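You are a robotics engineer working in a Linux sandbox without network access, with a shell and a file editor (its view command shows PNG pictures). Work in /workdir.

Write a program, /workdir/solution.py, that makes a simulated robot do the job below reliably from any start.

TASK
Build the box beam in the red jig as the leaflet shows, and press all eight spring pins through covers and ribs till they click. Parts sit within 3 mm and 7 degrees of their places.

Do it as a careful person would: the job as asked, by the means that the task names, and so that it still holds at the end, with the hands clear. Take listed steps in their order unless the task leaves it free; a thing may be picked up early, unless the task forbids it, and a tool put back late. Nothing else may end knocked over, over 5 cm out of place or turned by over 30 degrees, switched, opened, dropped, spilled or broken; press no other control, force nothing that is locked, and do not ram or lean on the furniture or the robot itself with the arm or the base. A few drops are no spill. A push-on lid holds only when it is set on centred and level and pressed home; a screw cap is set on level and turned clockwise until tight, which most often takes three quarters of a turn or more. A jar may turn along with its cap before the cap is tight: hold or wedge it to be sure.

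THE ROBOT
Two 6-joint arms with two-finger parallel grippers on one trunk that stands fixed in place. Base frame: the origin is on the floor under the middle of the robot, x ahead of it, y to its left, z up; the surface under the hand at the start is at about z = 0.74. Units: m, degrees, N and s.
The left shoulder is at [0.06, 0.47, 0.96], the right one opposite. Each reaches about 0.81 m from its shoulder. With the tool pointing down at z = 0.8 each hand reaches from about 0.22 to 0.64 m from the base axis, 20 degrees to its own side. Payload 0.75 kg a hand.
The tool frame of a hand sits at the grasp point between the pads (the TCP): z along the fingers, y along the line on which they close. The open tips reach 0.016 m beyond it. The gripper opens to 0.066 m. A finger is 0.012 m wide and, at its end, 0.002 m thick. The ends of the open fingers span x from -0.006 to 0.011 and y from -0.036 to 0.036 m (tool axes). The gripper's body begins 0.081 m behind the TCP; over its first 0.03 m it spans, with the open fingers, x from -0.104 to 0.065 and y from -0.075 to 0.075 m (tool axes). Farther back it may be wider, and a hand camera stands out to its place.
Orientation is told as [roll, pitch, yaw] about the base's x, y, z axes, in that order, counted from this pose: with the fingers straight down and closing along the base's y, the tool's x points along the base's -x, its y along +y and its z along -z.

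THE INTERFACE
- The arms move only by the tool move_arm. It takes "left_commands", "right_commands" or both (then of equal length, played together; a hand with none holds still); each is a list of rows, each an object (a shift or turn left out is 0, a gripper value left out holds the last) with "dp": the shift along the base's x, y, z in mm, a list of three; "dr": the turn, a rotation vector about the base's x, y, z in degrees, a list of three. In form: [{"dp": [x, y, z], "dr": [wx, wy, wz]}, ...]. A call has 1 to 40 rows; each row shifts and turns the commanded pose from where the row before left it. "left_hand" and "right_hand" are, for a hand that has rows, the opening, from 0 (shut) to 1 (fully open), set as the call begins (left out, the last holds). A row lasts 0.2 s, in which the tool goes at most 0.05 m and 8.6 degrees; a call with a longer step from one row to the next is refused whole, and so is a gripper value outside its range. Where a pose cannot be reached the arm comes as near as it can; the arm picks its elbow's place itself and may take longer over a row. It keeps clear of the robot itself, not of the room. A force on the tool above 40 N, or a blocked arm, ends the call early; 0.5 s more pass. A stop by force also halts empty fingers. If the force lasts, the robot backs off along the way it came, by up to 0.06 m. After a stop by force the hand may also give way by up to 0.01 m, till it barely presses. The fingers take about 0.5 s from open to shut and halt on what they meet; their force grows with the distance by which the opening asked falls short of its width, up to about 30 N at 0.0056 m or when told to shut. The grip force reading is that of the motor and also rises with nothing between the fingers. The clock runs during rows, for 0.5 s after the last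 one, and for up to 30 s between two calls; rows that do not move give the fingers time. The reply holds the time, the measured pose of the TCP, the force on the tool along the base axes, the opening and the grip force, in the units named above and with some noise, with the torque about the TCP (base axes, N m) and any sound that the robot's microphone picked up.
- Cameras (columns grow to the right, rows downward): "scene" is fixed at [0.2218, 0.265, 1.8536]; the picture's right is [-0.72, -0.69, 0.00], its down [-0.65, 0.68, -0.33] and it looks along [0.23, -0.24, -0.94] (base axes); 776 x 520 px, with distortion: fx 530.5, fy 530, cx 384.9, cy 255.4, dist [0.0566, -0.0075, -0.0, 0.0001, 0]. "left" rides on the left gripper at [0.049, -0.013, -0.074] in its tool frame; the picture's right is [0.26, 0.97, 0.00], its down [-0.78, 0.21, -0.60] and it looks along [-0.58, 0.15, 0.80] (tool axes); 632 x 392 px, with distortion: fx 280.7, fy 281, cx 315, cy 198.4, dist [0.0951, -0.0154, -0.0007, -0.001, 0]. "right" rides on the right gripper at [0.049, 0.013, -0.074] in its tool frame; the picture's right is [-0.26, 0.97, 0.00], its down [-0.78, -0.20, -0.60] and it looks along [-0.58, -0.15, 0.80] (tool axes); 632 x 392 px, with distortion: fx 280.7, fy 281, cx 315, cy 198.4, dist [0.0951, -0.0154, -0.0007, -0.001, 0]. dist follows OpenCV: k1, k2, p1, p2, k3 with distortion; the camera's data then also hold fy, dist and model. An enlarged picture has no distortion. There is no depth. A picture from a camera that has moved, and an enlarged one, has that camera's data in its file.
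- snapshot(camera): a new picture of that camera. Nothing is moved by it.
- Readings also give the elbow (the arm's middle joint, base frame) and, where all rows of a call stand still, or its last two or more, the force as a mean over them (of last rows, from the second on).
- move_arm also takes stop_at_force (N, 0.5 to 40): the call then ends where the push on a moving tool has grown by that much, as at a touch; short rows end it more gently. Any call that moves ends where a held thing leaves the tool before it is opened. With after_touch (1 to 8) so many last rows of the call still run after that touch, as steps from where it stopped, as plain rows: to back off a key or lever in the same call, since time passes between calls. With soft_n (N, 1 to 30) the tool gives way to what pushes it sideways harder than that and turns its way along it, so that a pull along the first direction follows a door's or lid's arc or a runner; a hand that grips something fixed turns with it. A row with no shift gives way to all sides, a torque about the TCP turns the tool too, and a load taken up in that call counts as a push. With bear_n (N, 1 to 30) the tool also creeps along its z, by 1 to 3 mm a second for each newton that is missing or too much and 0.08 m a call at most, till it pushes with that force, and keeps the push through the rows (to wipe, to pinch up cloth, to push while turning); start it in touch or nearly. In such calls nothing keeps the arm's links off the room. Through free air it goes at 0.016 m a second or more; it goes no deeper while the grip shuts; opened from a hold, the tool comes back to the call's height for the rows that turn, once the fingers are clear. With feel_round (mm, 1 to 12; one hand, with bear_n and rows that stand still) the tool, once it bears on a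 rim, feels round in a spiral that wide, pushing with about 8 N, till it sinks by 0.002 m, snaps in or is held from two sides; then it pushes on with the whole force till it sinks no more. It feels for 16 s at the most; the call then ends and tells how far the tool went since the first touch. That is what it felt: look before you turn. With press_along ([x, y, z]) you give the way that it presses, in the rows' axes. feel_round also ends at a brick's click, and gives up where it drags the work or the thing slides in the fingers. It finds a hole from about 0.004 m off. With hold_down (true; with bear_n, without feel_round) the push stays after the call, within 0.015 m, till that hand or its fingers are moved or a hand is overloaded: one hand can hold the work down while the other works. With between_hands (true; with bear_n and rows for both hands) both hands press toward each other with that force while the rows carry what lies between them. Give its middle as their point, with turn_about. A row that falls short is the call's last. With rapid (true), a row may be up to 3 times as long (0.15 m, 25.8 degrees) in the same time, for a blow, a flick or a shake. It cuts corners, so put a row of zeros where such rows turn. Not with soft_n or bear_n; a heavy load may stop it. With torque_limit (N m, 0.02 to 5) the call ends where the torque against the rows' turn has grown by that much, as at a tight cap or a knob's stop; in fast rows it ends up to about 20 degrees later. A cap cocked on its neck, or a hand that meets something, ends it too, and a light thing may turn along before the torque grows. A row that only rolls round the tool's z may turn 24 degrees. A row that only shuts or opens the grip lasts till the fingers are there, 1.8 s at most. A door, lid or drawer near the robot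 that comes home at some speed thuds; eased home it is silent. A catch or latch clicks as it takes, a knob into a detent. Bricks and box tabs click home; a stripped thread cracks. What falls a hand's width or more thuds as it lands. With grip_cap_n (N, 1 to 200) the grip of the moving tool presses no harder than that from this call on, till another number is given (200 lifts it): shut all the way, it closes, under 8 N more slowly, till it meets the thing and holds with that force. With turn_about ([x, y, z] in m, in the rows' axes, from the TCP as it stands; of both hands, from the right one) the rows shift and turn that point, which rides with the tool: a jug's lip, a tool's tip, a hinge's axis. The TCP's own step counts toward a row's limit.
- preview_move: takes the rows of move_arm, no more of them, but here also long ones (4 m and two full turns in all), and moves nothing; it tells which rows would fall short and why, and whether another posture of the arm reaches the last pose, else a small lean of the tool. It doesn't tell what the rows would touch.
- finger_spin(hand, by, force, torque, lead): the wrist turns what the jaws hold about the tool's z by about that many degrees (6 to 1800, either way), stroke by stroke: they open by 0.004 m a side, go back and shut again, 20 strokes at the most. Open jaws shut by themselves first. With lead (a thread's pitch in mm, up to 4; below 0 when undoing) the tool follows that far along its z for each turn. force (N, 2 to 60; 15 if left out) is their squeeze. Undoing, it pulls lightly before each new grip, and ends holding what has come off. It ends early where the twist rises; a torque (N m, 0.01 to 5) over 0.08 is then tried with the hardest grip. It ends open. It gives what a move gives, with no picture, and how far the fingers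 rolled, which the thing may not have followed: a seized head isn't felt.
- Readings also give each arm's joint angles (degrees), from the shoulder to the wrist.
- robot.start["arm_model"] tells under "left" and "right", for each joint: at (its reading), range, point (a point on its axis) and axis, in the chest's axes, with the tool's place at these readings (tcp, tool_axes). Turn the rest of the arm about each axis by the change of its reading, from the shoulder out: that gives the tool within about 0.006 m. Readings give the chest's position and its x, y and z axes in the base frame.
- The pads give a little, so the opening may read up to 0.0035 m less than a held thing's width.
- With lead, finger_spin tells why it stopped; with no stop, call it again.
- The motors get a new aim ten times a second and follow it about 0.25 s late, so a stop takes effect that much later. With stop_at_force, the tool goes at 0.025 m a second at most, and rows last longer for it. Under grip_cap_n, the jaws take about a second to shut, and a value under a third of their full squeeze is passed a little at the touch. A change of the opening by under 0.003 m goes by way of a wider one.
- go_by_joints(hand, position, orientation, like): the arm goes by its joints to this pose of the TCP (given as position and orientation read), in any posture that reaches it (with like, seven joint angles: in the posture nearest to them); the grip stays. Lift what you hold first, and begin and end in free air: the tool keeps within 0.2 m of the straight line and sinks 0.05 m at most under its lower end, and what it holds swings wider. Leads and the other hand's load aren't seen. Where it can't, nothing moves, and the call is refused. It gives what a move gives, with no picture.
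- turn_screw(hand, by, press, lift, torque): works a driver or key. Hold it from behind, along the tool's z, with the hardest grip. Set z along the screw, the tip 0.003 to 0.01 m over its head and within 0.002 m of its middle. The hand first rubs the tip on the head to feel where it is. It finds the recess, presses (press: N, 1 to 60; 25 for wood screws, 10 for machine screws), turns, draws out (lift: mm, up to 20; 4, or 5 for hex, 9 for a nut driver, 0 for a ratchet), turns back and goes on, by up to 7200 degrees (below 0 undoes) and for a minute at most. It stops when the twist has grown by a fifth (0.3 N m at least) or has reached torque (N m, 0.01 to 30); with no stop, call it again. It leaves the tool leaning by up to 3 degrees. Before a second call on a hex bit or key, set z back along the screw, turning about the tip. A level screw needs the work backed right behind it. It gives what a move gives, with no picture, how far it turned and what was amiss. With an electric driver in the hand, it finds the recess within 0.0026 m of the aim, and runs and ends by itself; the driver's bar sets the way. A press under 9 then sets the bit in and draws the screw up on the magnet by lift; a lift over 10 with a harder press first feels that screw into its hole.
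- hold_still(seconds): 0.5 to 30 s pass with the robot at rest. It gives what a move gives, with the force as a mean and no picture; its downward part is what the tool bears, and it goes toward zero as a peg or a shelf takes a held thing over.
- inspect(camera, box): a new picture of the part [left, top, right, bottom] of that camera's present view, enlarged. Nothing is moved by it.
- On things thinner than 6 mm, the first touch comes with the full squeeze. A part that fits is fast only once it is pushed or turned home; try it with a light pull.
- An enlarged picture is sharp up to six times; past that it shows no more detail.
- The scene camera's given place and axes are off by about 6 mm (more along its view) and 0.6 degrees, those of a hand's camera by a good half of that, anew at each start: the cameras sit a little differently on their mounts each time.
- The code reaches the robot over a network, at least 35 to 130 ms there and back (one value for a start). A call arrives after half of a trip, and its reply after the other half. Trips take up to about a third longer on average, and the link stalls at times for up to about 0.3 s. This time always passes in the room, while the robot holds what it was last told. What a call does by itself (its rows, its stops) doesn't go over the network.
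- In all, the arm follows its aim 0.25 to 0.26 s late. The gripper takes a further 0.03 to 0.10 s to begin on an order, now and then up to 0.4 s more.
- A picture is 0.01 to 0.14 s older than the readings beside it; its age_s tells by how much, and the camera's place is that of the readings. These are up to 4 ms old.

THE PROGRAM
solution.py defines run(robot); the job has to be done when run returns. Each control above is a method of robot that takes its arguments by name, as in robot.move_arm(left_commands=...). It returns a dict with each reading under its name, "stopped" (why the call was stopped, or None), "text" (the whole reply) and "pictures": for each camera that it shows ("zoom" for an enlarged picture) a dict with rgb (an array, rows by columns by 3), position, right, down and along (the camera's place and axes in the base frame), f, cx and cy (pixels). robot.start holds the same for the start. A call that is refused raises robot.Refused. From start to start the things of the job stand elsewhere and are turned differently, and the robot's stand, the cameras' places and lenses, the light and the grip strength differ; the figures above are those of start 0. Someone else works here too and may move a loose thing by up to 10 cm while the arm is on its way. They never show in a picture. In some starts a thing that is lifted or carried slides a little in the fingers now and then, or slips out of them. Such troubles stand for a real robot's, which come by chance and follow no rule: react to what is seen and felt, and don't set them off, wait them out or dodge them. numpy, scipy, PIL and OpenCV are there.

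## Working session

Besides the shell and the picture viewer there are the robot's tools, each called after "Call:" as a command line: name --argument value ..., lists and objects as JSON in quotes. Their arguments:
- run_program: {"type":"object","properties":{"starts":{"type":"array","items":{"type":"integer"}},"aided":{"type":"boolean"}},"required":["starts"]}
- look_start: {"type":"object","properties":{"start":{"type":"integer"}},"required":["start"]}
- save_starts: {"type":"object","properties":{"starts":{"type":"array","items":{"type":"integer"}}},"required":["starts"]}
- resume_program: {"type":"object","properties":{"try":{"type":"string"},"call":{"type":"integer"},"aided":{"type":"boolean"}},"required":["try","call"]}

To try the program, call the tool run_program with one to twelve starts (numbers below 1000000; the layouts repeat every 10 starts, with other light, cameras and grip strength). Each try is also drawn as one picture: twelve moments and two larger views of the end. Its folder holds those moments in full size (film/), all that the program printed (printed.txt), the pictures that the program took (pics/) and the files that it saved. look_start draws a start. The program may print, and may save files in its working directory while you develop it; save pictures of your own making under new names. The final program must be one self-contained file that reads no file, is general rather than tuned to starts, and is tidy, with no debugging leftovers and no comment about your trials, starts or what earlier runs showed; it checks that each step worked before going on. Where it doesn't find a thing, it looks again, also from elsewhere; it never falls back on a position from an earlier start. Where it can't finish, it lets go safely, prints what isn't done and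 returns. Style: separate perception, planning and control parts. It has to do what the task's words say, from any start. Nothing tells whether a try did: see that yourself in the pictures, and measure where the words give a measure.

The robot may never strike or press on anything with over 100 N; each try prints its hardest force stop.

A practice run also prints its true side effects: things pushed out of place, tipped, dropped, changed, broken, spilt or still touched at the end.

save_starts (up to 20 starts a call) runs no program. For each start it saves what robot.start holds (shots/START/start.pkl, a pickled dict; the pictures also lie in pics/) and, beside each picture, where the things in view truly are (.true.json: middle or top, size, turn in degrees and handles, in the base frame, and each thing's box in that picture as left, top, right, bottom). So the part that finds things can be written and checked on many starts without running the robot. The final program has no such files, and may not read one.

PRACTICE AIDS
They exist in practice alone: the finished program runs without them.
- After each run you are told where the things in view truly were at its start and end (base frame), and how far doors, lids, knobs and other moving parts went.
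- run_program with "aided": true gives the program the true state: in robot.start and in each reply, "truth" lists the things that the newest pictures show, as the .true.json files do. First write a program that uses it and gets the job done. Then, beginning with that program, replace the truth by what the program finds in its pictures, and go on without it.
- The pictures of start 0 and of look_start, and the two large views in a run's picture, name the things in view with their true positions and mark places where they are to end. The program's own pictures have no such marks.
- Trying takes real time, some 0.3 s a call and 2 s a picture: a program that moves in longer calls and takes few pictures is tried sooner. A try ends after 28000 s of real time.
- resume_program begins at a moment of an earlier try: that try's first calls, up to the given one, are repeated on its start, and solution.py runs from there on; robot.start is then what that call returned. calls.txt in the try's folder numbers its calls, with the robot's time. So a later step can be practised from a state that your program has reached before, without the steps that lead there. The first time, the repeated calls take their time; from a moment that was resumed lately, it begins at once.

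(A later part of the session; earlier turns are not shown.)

```bash
cd /workdir; cat src/h_skills.py
```

```text
# ======================================================================================
# CONTROL: handling the parts
# ======================================================================================

FINGERTIPS = np.array([2.5, 0, 16])
CHANNEL_STAGES = (13, 4), (10, 4), (0, 11.5)  # heights to aim at on the way down, each with what it may be missed by
WEB_STAGES = (36, 3.5), (27, 4), (21, 4), (17, 4), (8, 3.5), (0, 10.5)
PIN_LEAD = 1.0  # a held pin looks this much farther from its hand's camera than it is
PIN_PROBES = [np.zeros(3)] + [radius * about_z(first + angle)[:, 0] for radius, first in ((2.2, 0), (3.8, 30))
                              for angle in (0, 180, 60, 240, 120, 300)]


class Hands:
    """Picks parts up, passes them on, sets them down and builds them in. A step that fails raises a Setback."""

    def __init__(self, bench):
        self.bench = bench

    def visit(self, thing, side, approach, opening):
        """Brings a hand near a part that lies about, for a close look. Gives the arm and how far the part was off."""
        bench, arm, before = self.bench, self.bench.summon(side), thing.at
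        lookout = stand_off(arm.model, shifted(thing.at @ approach, 10 * Z), arm.carried(opening), bench.room())
        arm.travel(lookout, bench.room(), opening)
        view = arm.look()
        for stand in bench.of(PIN_STAND):
            if Room([(stand.kind.shape, stand.at)]).clearance(thing.kind.shape, thing.at, 25) < 25:
                bench.recognise(view, stand)
        if not bench.recognise(view, thing):
            bench.refute(thing)
            raise Setback(f"the {thing.kind.name} is not where it was")
        thing.sighted = True
        return arm, gap(before, thing.at)

    def reach_down(self, arm, tool, opening, thing, width=0):
        """Lowers the fingers beside a part of some width. If the table would stop one, they close in on the way."""
        landing = (hand_on_table(opening, arm.side, tool)[1] - tool)[2, 3]
        complaint = f"the fingers don't get down beside the {thing.kind.name}"
        arm.glide(shifted(tool, HOVER * Z), shifted(tool, (landing + 11) * Z), opening=opening)
        arm.lower(tool, FINGERTIPS, (landing + 4, landing * (landing > 3)), 3 + landing * (landing <= 3), complaint)
        if landing > 3:
            arm.grip(min(width + 7, opening))
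            arm.lower(tool, FINGERTIPS, (1,), landing + 3, complaint)

    def pick_up(self, thing, move):
        """Takes a part. Leaves it if a close look shows that the planned grasp won't do."""
        arm, surprise = self.visit(thing, move.side, move.approach, move.opening)
        room = self.bench.room(thing)
        if np.linalg.norm(surprise[3:]) > 30 or not move.still_fits(arm.model, thing.kind, thing.at, room):
            return
        tool, thing.haunts = thing.at @ move.approach, [thing.at]
        self.reach_down(arm, tool, move.opening, thing, move.grasp.width)
        self.close_on(arm, thing, move.grasp, move.twist)
        arm.glide(shifted(arm.tool, HOVER * Z))
        self.check_hold(arm, arm.look())

    def push(self, thing, push):
        """Slides a part over the table with the shut fingers."""
        known, (arm, surprise) = thing.sighted, self.visit(thing, push.side, push.approach, 40)
        if np.linalg.norm(surprise) > (6 if known else 1):
            return
        tool, thing.pushes = thing.at @ push.approach, thing.pushes + 1
        self.reach_down(arm, tool, 0, thing)
        for share in np.linspace(0, 1, int(np.linalg.norm(push.way) / 15) + 2)[1:]:
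            arm.glide(shifted(tool, share * push.way), free=False)
            if np.linalg.norm(arm.miss(shifted(tool, share * push.way), FINGERTIPS)) > 7:
                raise Setback(f"the fingers stall as they push the {thing.kind.name}")
        arm.step_to(shifted(tool, push.way), FINGERTIPS, 0, free=False)
        arm.glide(shifted(arm.tool, HOVER * Z - 4 * unit(push.way)), free=False)
        before, thing.at, thing.state, thing.sighted = thing.at, push.outcome, "loose", False
        self.bench.survey()
        thing.failures = thing.failures + 1 if thing.kind.resemble(before, thing.at) else 0

    def close_gently(self, arm, width, skew):
        """Shuts the fingers on a pin, which a hard pinch in the wrong place would shoot away; tells if they sit well.

        Fingers that stall when they come square are dragging on the table, and are raised a little.
        Those that come well askew may wedge the pin lengthwise, so they only just touch it.
        """
        for force in (2.5, 2.5) if abs(skew) > 30 else (5, 8) if skew else (5, 8, 10, 12):
            if arm.width > width + 3:
                if force > 8:
                    arm.nudge(0.7 * Z, free=False)
                arm.grip(0, force)
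        return width - 1.7 < arm.width < width + 3

    def close_on(self, arm, thing, grasp, twist=(0, 0)):
        """Shuts the fingers on a part, which turns and shifts it to lie square between them.

        Any hold may be kept on a part that is hard to get at: it serves to bring the part to a better place.
        A pin that is taken askew may sit on the fingers' very ends, so it is held lightly.
        """
        opening = arm.opening
        sound = thing.kind is not PIN or self.close_gently(arm, grasp.width, twist[0])
        in_hand = inverse(arm.tool) @ thing.at
        if sound:
            arm.grip(0, 8 if thing.kind is PIN and any(twist) else FULL_SQUEEZE)
        width = arm.width
        if not (sound and grasp.matches(width)):
            wedged = thing.kind is PIN and width > grasp.width + 3
            if (any(twist) or not grasp.fine) and arm.holds_something() and not wedged:
                arm.hold(thing, in_hand, Grasp(grasp.tool, grasp.point, width, fine=False))
            else:
                arm.grip(opening)
            raise Setback(f"the fingers shut to {width:.0f} mm on the {thing.kind.name}")
        closing, pinched = in_hand[:3, :3] @ grasp.tool[:3, 1], carry(in_hand, grasp.point)
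        square = turn(unit(np.cross(closing, Y)) * angle_between(closing, Y))
        arm.hold(thing, pose(pinched * [1, 0, 1], square) @ shifted(in_hand, -pinched), grasp)

    def check_hold(self, arm, view):
        """Sees how the part sits in the fingers now; tells how far it has slid or swung."""
        thing = arm.load
        spreads = [thing.slip_doubt(arm.tool, *slip) for slip in ((0.6, 0.8, 0.6), (3, 6, 2), (8, 25, 4))]
        screens = [(other.kind.shape, other.at) for other in self.bench.of(None, "set")]
        expected = arm.tool @ thing.in_hand
        fit = likeliest_fit([view], thing.kind, expected, spreads, screens)
        if not (fit.shows(thing.kind, expected) and arm.holds_something()):
            raise Setback(f"the {thing.kind.name} is not seen in the fingers")
        slide = gap(expected, fit.at)
        thing.at, thing.in_hand = fit.at, inverse(arm.tool) @ fit.at
        return max(np.linalg.norm(slide[:3]), np.linalg.norm(slide[3:]))

    def let_go(self, arm, state):
        """Opens the fingers as far as there is room, and lifts the hand off the part."""
        thing, room = arm.load, self.bench.room()
        thing.at, thing.state, arm.load = arm.tool @ thing.in_hand, state, None
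        openings = [min(thing.grasp.width + spare, FULL_OPENING) for spare in SPARES + (4,)]
        tools = [shifted(arm.tool, rise * Z) for rise in (0, 10, 24)]
        roomy = [opening for opening in openings
                 if all(room.clearance(hand_shape(opening, arm.side), tool, 2) > 1.5 for tool in tools)]
        arm.grip((roomy + openings[-1:])[0])
        self.withdraw(arm)

    def withdraw(self, arm):
        above = raised(arm.model, shifted(arm.tool, HOVER * Z), np.zeros((1, 3)), 0)
        arm.glide(above, stand_off(arm.model, above, arm.carried(), self.bench.room(), 25))

    def set_down(self, arm, destination):
        """Puts the held part on the table. Keeps it if it turns out to have slipped far."""
        thing = arm.load
        arm.travel(shifted(destination @ inverse(thing.in_hand), HOVER * Z), self.bench.room())
        if self.check_hold(arm, arm.look()) > 5:
            return
        tool, point = destination @ inverse(thing.in_hand), thing.kind.middle(thing.in_hand)
        arm.glide(shifted(tool, 22 * Z), shifted(tool, 9 * Z))
        arm.step_to(tool, point, 3)
        arm.step_to(tool, point, -1, free=False)
        self.let_go(arm, "loose")
        thing.at = shifted(destination, (thing.kind.middle(thing.at) - thing.kind.middle(destination)) * [1, 1, 0])
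        thing.failures = 0

    def discard(self, arm):
        """Lowers a part onto free table, however it sits in the fingers, and lets it go."""
        tool = dropping_tool(arm.model, self.bench.room(), self.bench.table_edge)
        arm.travel(shifted(tool, 75 * Z), self.bench.room())
        for height in range(66, 0, -7):
            arm.step_to(tool, FINGERTIPS, height, free=False)
            if arm.height(tool, FINGERTIPS) > height + 3.5:
                break
        self.let_go(arm, "lost")

    def back_off(self, arm):
        """After a setback: lifts the hand clear, and sees whether it still holds its part. A stuck part is let go."""
        if arm.load and not arm.holds_something():
            thing, arm.load = arm.load, None
            thing.at, thing.state = arm.tool @ thing.in_hand, "lost"
            thing.haunts.append(thing.at)
        try:
            arm.glide(raised(arm.model, arm.tool, np.zeros((1, 3)), arm.tool[2, 3] + 45), free=False)
        except Setback:
            if not (arm.load and "force" in str(arm.reply["stopped"])):
                raise
            self.let_go(arm, "lost")
        if arm.load:
            try:
                self.check_hold(arm, arm.look())
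            except Setback:
                self.discard(arm)

    def hand_over(self, giver, move):
        """Holds the part out; the other hand looks at it, comes along its fingers and takes it."""
        bench, thing, taker = self.bench, giver.load, self.bench.other(giver)
        giver.travel(move.destination @ inverse(thing.in_hand), bench.room())
        self.check_hold(giver, giver.look())
        tool, opening = thing.at @ move.taker.approach, min(thing.grasp.width + 16, FULL_OPENING)
        taker.travel(shifted(tool, -90 * tool[:3, 2]), bench.room_for(taker), move.taker.opening)
        try:
            taker.glide(shifted(tool, -45 * tool[:3, 2]))
            screens = [(fingers_shape(giver.width), giver.tool)]
            fit = fit_shape([taker.look()], thing.kind.shape, thing.at, doubt(3, 1), screens)
            if fit.support < 0.35:
                raise Setback(f"the {taker.side} hand doesn't see the {thing.kind.name} that is held out")
            thing.at, tool = fit.at, fit.at @ move.taker.approach
            taker.glide(shifted(tool, -25 * tool[:3, 2]), tool)
            taker.nudge(taker.miss(tool, 16 * Z))
            self.close_on(taker, thing, move.taker.grasp)
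            giver.load = None
            giver.grip(opening)
        finally:
            idle = taker if giver.load else giver
            idle.glide(shifted(idle.tool, -90 * idle.tool[:3, 2]))
            bench.park(idle)
        self.check_hold(taker, taker.look())

    def look_across(self, holder, destination):
        """The other hand looks at a part that is held over its place, from a side that the holder's camera lacks.

        Gives the pose to aim at, which makes up for what the holder's camera has got wrong.
        """
        bench, thing, other = self.bench, holder.load, self.bench.other(holder)
        tool = best_view(other.model, thing.kind.middle(thing.at), (240, 300, 380), bench.room_for(other),
                         lambda sight: 5 * (1 - abs(sight @ holder.tool[:3, 1])))
        if tool is None:
            return destination
        other.travel(tool, bench.room_for(other), FULL_OPENING)
        holder.take(other.reply)
        thing.at = holder.tool @ thing.in_hand
        view = bench.true_up(other.look(), destination)
        close = other.look(view.box_round(thing.kind.shape, thing.at, 3))
        close.camera = view.camera
        bench.park(other)
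        slip = thing.slip_doubt(holder.tool, 4, 8, 1.0)
        spread = slip + doubt(0.6, 0.3) + doubt_along(thing.at[:3, 3] - close.camera[:3, 3], 3)
        fit = fit_shape([close], thing.kind.shape, thing.at, spread, [(fingers_shape(holder.width), holder.tool)])
        if not fit.shows(thing.kind):
            return destination
        return destination @ inverse(nudged(thing.at, slip @ np.linalg.solve(spread, gap(thing.at, fit.at)))) @ thing.at

    def aim_at(self, arm, aim, leeway=4.0):
        """Looks at the held part and at the beam; gives a pose in the beam as this arm has to aim at it."""
        view = arm.look()
        if self.check_hold(arm, view) > leeway:
            raise Setback(f"the {arm.load.kind.name} has slid in the fingers")
        return self.bench.seen_place(view, aim)

    def build_in(self, arm, goal, destination):
        """Puts the held part in its place. Keeps it if it turns out to have slipped far."""
        bench, thing = self.bench, arm.load
        above, thing.haunts[1:] = shifted(destination @ inverse(thing.in_hand), (goal.rise + 10) * Z), [destination]
        arm.travel(stand_off(arm.model, above, arm.carried(), bench.room(), 25), bench.room())
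        view = arm.look()
        if self.check_hold(arm, view) > 5:
            return
        place, aim, arm.sounds = bench.seen_place(view, destination), destination, []
        if thing.kind is BAFFLE or thing.kind is not CHANNEL and thing.failures % 2:
            aim = self.look_across(arm, destination)
        elif thing.kind is PIN:
            aim = shifted(destination, PIN_LEAD * unit((destination - view.camera)[:3, 3] * [1, 1, 0]))
        insert = {COVER: self.slip_in, PIN: self.plug_in}.get(thing.kind, self.lower_in)
        insert(arm, goal, place @ inverse(destination) @ aim, aim)
        self.let_go(arm, "perched")
        self.check_set(arm, thing, destination, by_sight=thing.kind is not PIN)

    def lower_in(self, arm, goal, place, aim):
        """Lowers a channel, rib or baffle between its guides, which take it the last bit of the way.

        Ears are kept to the near side of their notches, since an arm that bears on something slides outward.
        """
        thing = arm.load
        near = -1.8 * aim[:3, 0] * (aim[:3, 0] @ arm.model.outward(arm.tool))
        within, stages = (3.0, CHANNEL_STAGES) if thing.kind is CHANNEL else (1.0, WEB_STAGES)
        arm.line_up(place @ inverse(thing.in_hand), thing.in_hand[:3, 3], goal.rise + 3, within)
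        tool, foot = self.aim_at(arm, aim) @ inverse(thing.in_hand), thing.in_hand[:3, 3]
        for height, leeway in stages:
            if arm.height(tool, foot) > height + 1:
                arm.step_to(shifted(tool, near * (height > 15)), foot, height, free=False)
            for force in (5, 8, 11):
                if arm.height(tool, foot) > height + leeway:
                    arm.press(force)
                    self.aim_at(arm, aim)
                    tool = shifted(tool, -arm.miss(tool, foot) * [1, 1, 0])
            if arm.height(tool, foot) > height + leeway:
                raise Setback(f"the {thing.kind.name} is held up, {arm.height(tool, foot):.0f} mm short")

    def slip_in(self, arm, goal, place, aim):
        """A cover has no lead-in. It goes in askew and leans on the farther baffle, then on the far wall.

        That way the shoulder keeps turning one way, and the sagging arm is pushed into the corner, not out of it.
        """
        thing, away = arm.load, aim[:3, 3] - arm.linkage.shoulder
        far_end, far_side = (unit(axis * [1, 1, 0]) * np.sign(axis @ away) for axis in aim[:3, :2].T)

        def askew(along, across, pitch, roll):
            step = np.r_[along * far_end + across * far_side, np.cross(Z, pitch * far_end + roll * far_side)]
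            return nudged(place, step) @ inverse(thing.in_hand)

        arm.line_up(askew(-3, -3, 5, 0), thing.in_hand[:3, 3], goal.rise + 12, 1.5)
        place, foot = self.aim_at(arm, aim), thing.in_hand[:3, 3]
        arm.lower(askew(-3, -3, 5, 0), foot, (34, 29), 2.5, "the cover doesn't get past the first baffle")
        arm.lower(askew(0.8, -3, 5, 0), foot, (25, 19), 2.5, "the cover doesn't get past the second baffle")
        arm.glide(shifted(askew(0, -3, 0, 6), 13 * Z), free=False)
        place, foot = self.aim_at(arm, aim), thing.in_hand[:3, 3]
        arm.lower(askew(0, -3, 0, 6), foot, (9.5, 6), 1.8, "the cover doesn't get past the far wall")
        arm.lower(askew(0, 3.5, 0, 6), foot, (4.5, 2.5), 3.5, "the cover doesn't get down on the ribs")

    def plug_in(self, arm, goal, place, aim):
        """Probes for the hole with the pin's tip, then presses the pin in. A pin that stays out isn't let go."""
        thing = arm.load
        for offset in PIN_PROBES[:7 + 6 * (thing.failures > 1)]:
            arm.line_up(shifted(place, offset) @ inverse(thing.in_hand), thing.in_hand[:3, 3], goal.rise + 4, 0.8)
            place = self.aim_at(arm, aim)
            probe, tip = shifted(place, offset) @ inverse(thing.in_hand), thing.in_hand[:3, 3]
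            arm.step_to(probe, tip, goal.rise + 1)
            arm.step_to(probe, tip, goal.rise - 3, free=False)
            if self.gives_way(arm, probe, tip, goal.rise - 3):
                break
        else:
            raise Setback("the pin doesn't find its hole")
        with contextlib.suppress(Setback):
            self.press_in(arm, probe, tip, (11, 14, 17))
        if not ("snap" in arm.sounds or self.may_have_locked(arm, place)):
            raise Setback("the pin doesn't go in")

    def gives_way(self, arm, home, tip, below):
        """Whether the held pin sinks below a height under a light push, as it does in its hole and not on the cover.

        One that is low but stays put gets a firmer push: if it were wedged in the hole, it would lift the cover.
        """
        arm.press(4)
        yielded = arm.height(home, tip) - 0.8
        arm.press(8)
        if yielded <= arm.height(home, tip) < below:
            arm.press(11)
            yielded -= 0.8
        return "snap" in arm.sounds or arm.height(home, tip) < min(yielded, below)

    def may_have_locked(self, arm, place):
        """Whether the held pin may be so deep in its hole that lifting it would pull the beam apart."""
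        try:
            self.check_hold(arm, arm.look())
        except Setback:
            return True
        return sunk(arm.load.at, place)

    def press_in(self, arm, home, point, forces):
        """Bears down on a pin ever harder, till it snaps or a point of the tool has passed its home place.

        A pin snaps a little before it is right down, so one that may have stopped there gets one more press.
        """
        begin = arm.miss(home, point)
        try:
            for force in forces:
                if "snap" in arm.sounds:
                    if arm.height(home, point) > -0.5:
                        arm.press(force)
                    break
                if arm.height(home, point) < -2:
                    break
                if np.linalg.norm((arm.miss(home, point) - begin)[:2]) > 2 + force / 5:
                    raise Setback("the pin slides aside")
                arm.press(force)
        finally:
            arm.press(0)

    def press_home(self, thing, destination):
        """Pinches the plunger of a pin that stands in its hole, draws it upright, and bears down on its collar."""
        bench = self.bench
        move = pressing_move([arm.model for arm in bench.arms], destination, bench.room(thing))
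        if move is None:
            raise Setback("no hand gets at the standing pin")
        arm, standing = bench.summon(move.side), thing.at[2, 3] - destination[2, 3]
        above = shifted(destination @ move.approach, (standing + 10) * Z)
        arm.travel(stand_off(arm.model, above, arm.carried(move.opening), bench.room(), 25), bench.room(), move.opening)
        home = bench.seen_place(arm.look(), destination) @ move.approach
        point = carry(inverse(move.approach), move.grasp.point)
        lean = (carry(thing.at, PIN_COLLAR * Z) - carry(destination, PIN_COLLAR * Z)) * [1, 1, 0]
        over, arm.sounds = shifted(home, lean), []
        arm.line_up(over, point, standing + 10, 1.2)
        arm.lower(over, point, (standing + 5, standing + 1.5), 3, "the fingers don't get down beside the plunger")
        arm.grip(0)
        try:
            if not arm.holds_something():
                thing.state = "lost"
                raise Setback("the fingers miss the plunger")
            if np.linalg.norm(lean) > 2:
                arm.step_to(home, point, standing + 1, free=False)
            self.press_in(arm, home, point, (8, 11, 14, 17, 20, 24))
        finally:
            arm.grip(move.opening)
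        self.withdraw(arm)
        self.check_set(arm, thing, destination)

    def check_set(self, arm, thing, destination, by_sight=True):
        """Looks from two sides, or three if in doubt, whether a part that was let go sits in its place.

        A pin that has snapped is home. A silent one that only looks home is pressed once more before it counts.
        """
        bench, kind = self.bench, thing.kind
        if kind is PIN and "snap" in arm.sounds:
            thing.at, thing.state = destination, "set"
            return
        views, spreads = [bench.true_up(arm.look(), destination)], [doubt(0.6, 0.8), doubt(3, 5), doubt(8, 15)]
        for _ in range(2):
            view = bench.look_at(kind.middle(destination), 45, views)
            views += [bench.true_up(view, destination)] if view else []
            fit = likeliest_fit(views, kind, destination, spreads, bench.shapes(thing))
            if fit.shows(kind) and kind.agree(fit.at, destination):
                break
        if not fit.shows(kind) or bench.occupied(thing, fit.at):
            thing.state = "lost"
            raise Setback(f"the {kind.name} is not seen in its place")
        if not (by_sight and kind.agree(fit.at, destination)):
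            thing.at = fit.at
            raise Setback(f"the {kind.name} isn't home")
        thing.at, thing.state = fit.at if kind is CHANNEL else destination, "set"
```

```bash
cd /workdir; cat src/i_job.py; diff /tmp/src_058/h_skills.py src/h_skills.py; diff /tmp/src_058/e_planning.py src/e_planning.py; diff /tmp/src_058/i_job.py src/i_job.py
```

```text
# ======================================================================================
# THE JOB
# ======================================================================================

GOALS = ([Goal(CHANNEL, np.eye(4), 13)]
         + [Goal(RIB, level_pose((x, 0, 2), yaw), 44) for x, yaw in ((33, 0), (95, 180), (-33, 180), (-95, 0))]
         + [Goal(BAFFLE, pose((x, 0, 2)), 44) for x in (128, 0, -128)]
         + [Goal(COVER, pose((x, 0, 40)), 28) for x in (64, -64)]
         + [Goal(PIN, pose((half * x, y, 30.3)), 11.7) for half in (1, -1) for y in (-16.5, 16.5) for x in (94, 34)])
STEPS_PER_GOAL, SETBACKS_PER_GOAL = 70, 14


class Job:
    """Fills the goals in the leaflet's order. Each step is chosen afresh from what is known of the bench."""

    def __init__(self, robot):
        self.bench = Bench(robot)
        self.hands, self.models = Hands(self.bench), [arm.model for arm in self.bench.arms]
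        self.at_hand = None

    def open_goals(self):
        return GOALS[len(self.bench.of(None, "set")):]

    def channel(self):
        """The channel's pose in the jig, which leaves it a little play."""
        seat = shifted(self.bench.of(JIG)[0].at, 10 * Z)
        for placed in self.bench.of(CHANNEL, "set"):
            at = max((placed.at @ twin for twin in CHANNEL.twins), key=lambda at: at[:3, 0] @ seat[:3, 0])
            return nudged(seat, np.clip(gap(seat, at), -CHANNEL_PLAY, CHANNEL_PLAY))
        return seat

    def goals_before(self, thing):
        return list(itertools.takewhile(lambda goal: goal.kind is not thing.kind, self.open_goals()))

    def planner(self, thing):
        earlier = self.goals_before(thing)
        return Planner(self.models, self.open_goals()[len(earlier)], earlier, self.channel(),
                       self.bench.obstacles(thing), self.bench.table_edge)

    def must_move(self, thing):
        """Whether a part whose turn hasn't come is in the way, or would be hard to get at once the beam has grown."""
        bench, channel = self.bench, self.channel()
        shape, at = self.open_goals()[0].filled(channel)
        if thing.state == "perched" or Room([(thing.kind.shape, thing.at)]).clearance(shape, at, 2) < 2:
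            return True
        built = [(other.kind.shape, other.at) for other in bench.of(None, "fixed", "set")]
        later = Room(built + [goal.filled(channel) for goal in self.goals_before(thing)])
        if thing.kind is BAFFLE or thing.failures + thing.pushes > 9:
            return False
        if thing.kind is PIN and walled_off(thing.at, channel):
            return True
        cost = taking_cost(self.models, thing.kind, thing.at, later, HARD_TAKING)
        if EASY_TAKING < cost <= HARD_TAKING:
            return taking_cost(self.models, thing.kind, thing.at, bench.room(thing), cost) < cost - 2
        return cost > HARD_TAKING

    def take(self, things):
        """Picks up the easiest of these parts, or pushes it free if that is hard or has failed. Else gives False."""
        moves = [(self.planner(thing).from_table(thing.at, thing.failures), thing) for thing in things]
        moves.sort(key=lambda pair: pair[0].rank() + 2 * pair[1].failures if pair[0] else 99 + pair[1].failures)
        for move, thing in moves:
            self.at_hand = thing
            cost = move.taking_cost if move and thing.failures % 4 < 3 else np.inf
            hard = cost > EASY_TAKING if thing.state == "loose" and thing.pushes < 3 else np.isinf(cost)
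            push = hard and freeing_push(self.models, thing.kind, thing.at, self.bench.room(thing),
                                         self.bench.table_edge, thing.failures % 3 + max(thing.pushes - 3, 0))
            if push and push.cost() + 2 < cost:
                self.hands.push(thing, push)
            elif move:
                self.hands.pick_up(thing, move)
            if push or move:
                return True
        return False

    def deliver(self, arm):
        """Takes a held part to its goal, to the other hand, or to a better place on the table."""
        thing = self.at_hand = arm.load
        planner = self.planner(thing)
        move = planner.from_hand(arm.model, thing.held_grasp())
        if move is None:
            self.hands.discard(arm)
            self.bench.survey()
        elif move.final:
            self.hands.build_in(arm, planner.goal, move.destination)
        elif move.taker:
            self.hands.hand_over(arm, move)
        else:
            self.hands.set_down(arm, move.destination)

    def advance(self):
        """Takes the next step toward the first open goal."""
        bench, goal = self.bench, self.open_goals()[0]
        home = goal.poses(self.channel())[0]
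        for arm in bench.arms:
            if arm.load:
                return self.deliver(arm)
        for thing in bench.of(PIN, "perched"):
            if goal.kind is PIN and (sunk(thing.at, home) or stands_in_hole(thing.at, home) and thing.failures % 4 < 3):
                self.at_hand = thing
                return self.hands.press_home(thing, home)
        for thing in bench.of(None, "perched", "loose"):
            if thing.kind is not goal.kind and self.must_move(thing) and self.take([thing]):
                return
        things = bench.of(goal.kind, "perched") or bench.of(goal.kind, "loose")
        if not things:
            raise Impasse(f"no {goal.kind.name} is to be seen")
        if not self.take(things):
            for thing in things:
                bench.refute(thing)
            raise Impasse(f"no hand gets at the {goal.kind.name}")

    def recover(self):
        """After a setback: gets the hands clear, and looks over the table again unless a part is still held.

        A part that keeps failing to go in is put aside if another is missing, which may lie in its way.
        """
        if self.at_hand:
            self.at_hand.failures += 1
        for arm in self.bench.arms:
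            if not arm.parked:
                self.hands.back_off(arm)
            if arm.load and arm.load.failures % 3 == 2 and self.bench.of(None, "lost"):
                self.hands.discard(arm)
        if not self.bench.of(None, "held"):
            self.bench.survey()

    def fill(self, goal):
        """Works at a goal; tells whether it got filled."""
        step, setbacks = self.advance, 0
        for _ in range(STEPS_PER_GOAL):
            try:
                step()
                step = self.advance
            except (Setback, ValueError, cv2.error) as setback:
                print(setback)
                step, setbacks = self.recover, setbacks + (3 if isinstance(setback, Impasse) else 1)
            if goal not in self.open_goals() or setbacks > SETBACKS_PER_GOAL:
                break
        return goal not in self.open_goals()

    def leave(self):
        """Lays down whatever is held, and takes the hands away."""
        for _ in range(3):
            try:
                for arm in self.bench.arms:
                    if arm.load:
                        self.hands.back_off(arm)
                    if arm.load:
                        self.hands.discard(arm)
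                return self.bench.park(*self.bench.arms)
            except Setback as setback:
                print(setback)


def run(robot):
    job = Job(robot)
    try:
        job.bench.take_stock()
        for goal in GOALS:
            if not job.fill(goal):
                break
    except Setback as setback:
        print(setback)
    job.leave()
    missing = [goal.kind.name for goal in job.open_goals()]
    print("Not done: " + ", ".join(missing) if missing else "The beam is built and all eight pins are home.")
91a92
>         A pin that is taken askew may sit on the fingers' very ends, so it is held lightly.
97c98
<             arm.grip(0)
---
>             arm.grip(0, 8 if thing.kind is PIN and any(twist) else FULL_SQUEEZE)
297,300c298
<         """Probes for the hole with the pin's tip, then presses the pin in. A pin that stays out isn't let go.
< 
<         In its hole a pin gives way to a light push; on the cover it doesn't, and a hard one would topple it.
<         """
---
>         """Probes for the hole with the pin's tip, then presses the pin in. A pin that stays out isn't let go."""
308,311c306
<             arm.press(4)
<             touching = arm.height(probe, tip)
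<             arm.press(8)
<             if arm.height(probe, tip) < min(touching - 0.8, goal.rise - 3):
---
>             if self.gives_way(arm, probe, tip, goal.rise - 3):
318a314,326
> 
>     def gives_way(self, arm, home, tip, below):
>         """Whether the held pin sinks below a height under a light push, as it does in its hole and not on the cover.
> 
>         One that is low but stays put gets a firmer push: if it were wedged in the hole, it would lift the cover.
>         """
>         arm.press(4)
>         yielded = arm.height(home, tip) - 0.8
>         arm.press(8)
>         if yielded <= arm.height(home, tip) < below:
>             arm.press(11)
>             yielded -= 0.8
>         return "snap" in arm.sounds or arm.height(home, tip) < min(yielded, below)
346c346,347
<         self.grasp = Grasp(grasp.tool, grasp.point, grasp.width, 0, grasp.fine and abs(self.twist[1]) < 20, grasp.twist)
---
>         fine = grasp.fine and not (source.kind is PIN and self.twist.any())
>         self.grasp = Grasp(grasp.tool, grasp.point, grasp.width, 0, fine, grasp.twist)
365,367c366,368
<         twists = source.twists[source.cost.argmin(0)]
<         total = source.cost.min(0) + goal.cost.min(0) + source.own + 3 * twists.any(1)
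<         total[~source.fine | (np.abs(twists[:, 1]) > 20)] = np.inf
---
>         twisted = source.twists[source.cost.argmin(0)].any(1)
>         total = source.cost.min(0) + goal.cost.min(0) + source.own + 3 * twisted
>         total[~source.fine | twisted & (source.kind is PIN)] = np.inf
108c108
<             raise Setback(f"no {goal.kind.name} is to be seen")
---
>             raise Impasse(f"no {goal.kind.name} is to be seen")
112c112
<             raise Setback(f"no hand gets at the {goal.kind.name}")
---
>             raise Impasse(f"no hand gets at the {goal.kind.name}")
138c138
<                 step, setbacks = self.recover, setbacks + 1
---
>                 step, setbacks = self.recover, setbacks + (3 if isinstance(setback, Impasse) else 1)
```

```bash
cd /workdir; for r in 059_start608 058_start158 058_start168 057_start148; do echo "## $r"; grep -n -A9 'PICK pin \[6[3-6]' runs/$r/printed.txt | cut -c1-170 | grep -v 'glide\|seen_pl\|SURVEY' | head -40; done; ls runs/059_start618 | head -80
```

```text
## 059_start608
3:PICK pin [642. -52. 747.] by right t41L o30 w12 sk[ 36 -14] cost 9.5 final False
4-   [48] resting_fit 0.46/0.36 n92 d [0.0 -0.3 -0.3 0.0 0.1 -1.4] TRUE[0.6 -0.1 0.2]
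5-   [48] resting_fit 0.30/0.24 n91 d [1.1 0.3 0.2 0.1 0.2 -1.6] TRUE[-4.1 2.3 0.6]
7-   [50] step h7 [1.2 -0.2 7.3] rot 0.4
8-   [51] step h0 [2.3 0.9 3.6] rot 0.7
9-   [52] grip 0 -> 13.6 force 4.2
10-   [53] grip 0 -> 13.1 force 8.8
12-   [55] hold #1 0.22/0.18 0.40/0.37 0.47/0.44 d [3.8 0.1 -0.8 -0.4 2.7 -0.4] TRUE[0.7 0.3 0.3]
## 058_start158
3:PICK pin [642. -53. 746.] by right t41L o30 w12 sk[ 36 -14] cost 9.5 final False
4-   [47] resting_fit 0.48/0.37 n95 d [1.0 0.2 -0.3 0.0 0.1 -0.9]
5-   [47] resting_fit 0.31/0.26 n95 d [1.5 0.3 0.2 0.1 0.2 -0.5]
7-   [49] step h7 [1.0 -1.6 5.0] rot 0.6
8-   [50] step h0 [0.9 -0.8 3.3] rot 0.7
9-   [51] grip 0 -> 13.8 force 2.4
10-   [52] grip 0 -> 12.7 force 23.1
12-   [54] hold #1 0.30/0.27 0.44/0.38 0.50/0.46 d [2.5 0.2 -0.7 -0.3 1.8 -0.5]
## 058_start168
3:PICK pin [642. -52. 747.] by right t41L o30 w12 sk[ 36 -14] cost 9.7 final False
4-   [47] resting_fit 0.47/0.37 n94 d [-0.6 -0.3 -0.4 0.0 0.1 -0.9]
5-   [47] resting_fit 0.32/0.27 n92 d [0.3 -0.2 0.2 0.2 0.4 -0.7]
7-   [49] step h7 [1.1 -0.9 5.6] rot 1.4
8-   [50] step h0 [1.3 0.2 3.6] rot 1.2
9-   [51] grip 0 -> 13.6 force 3.3
10-   [52] grip 0 -> 12.6 force 33.6
12-   [54] hold #1 0.28/0.22 0.46/0.40 0.51/0.46 d [3.3 -0.0 -1.1 -0.4 3.0 -0.7]
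## 057_start148
3:PICK pin [642. -53. 746.] by right t41H o30 w12 sk[ 36 -14] cost 9.7 final False
4-   [46] resting_fit 0.49/0.42 n98 d [0.6 0.0 -0.2 -0.0 -0.0 0.9]
5-   [46] resting_fit 0.35/0.25 n96 d [3.7 -0.8 -0.2 0.1 0.1 -3.2]
7-   [48] step h7 [-1.0 0.1 4.9] rot 0.4
8-   [49] step h0 [0.2 2.0 2.3] rot 0.4
9-   [50] grip 0 -> 13.3 force 3.9
10-   [51] grip 0 -> 12.7 force 33.1
12-   [53] hold #2 0.08/0.03 0.42/0.37 0.57/0.55 d [5.9 -5.0 -6.3 -1.4 8.5 -8.5]
calls.txt
ck_48.pkl
film
film.png
fits.pkl
moves.pkl
pics
printed.txt
solution.py
v051.jpg
v058.jpg
v060.jpg
v067.jpg
v089.jpg
v112.jpg
v114.jpg
v137.jpg
v139.jpg
v162.jpg
v164.jpg
v187.jpg
v189.jpg
```

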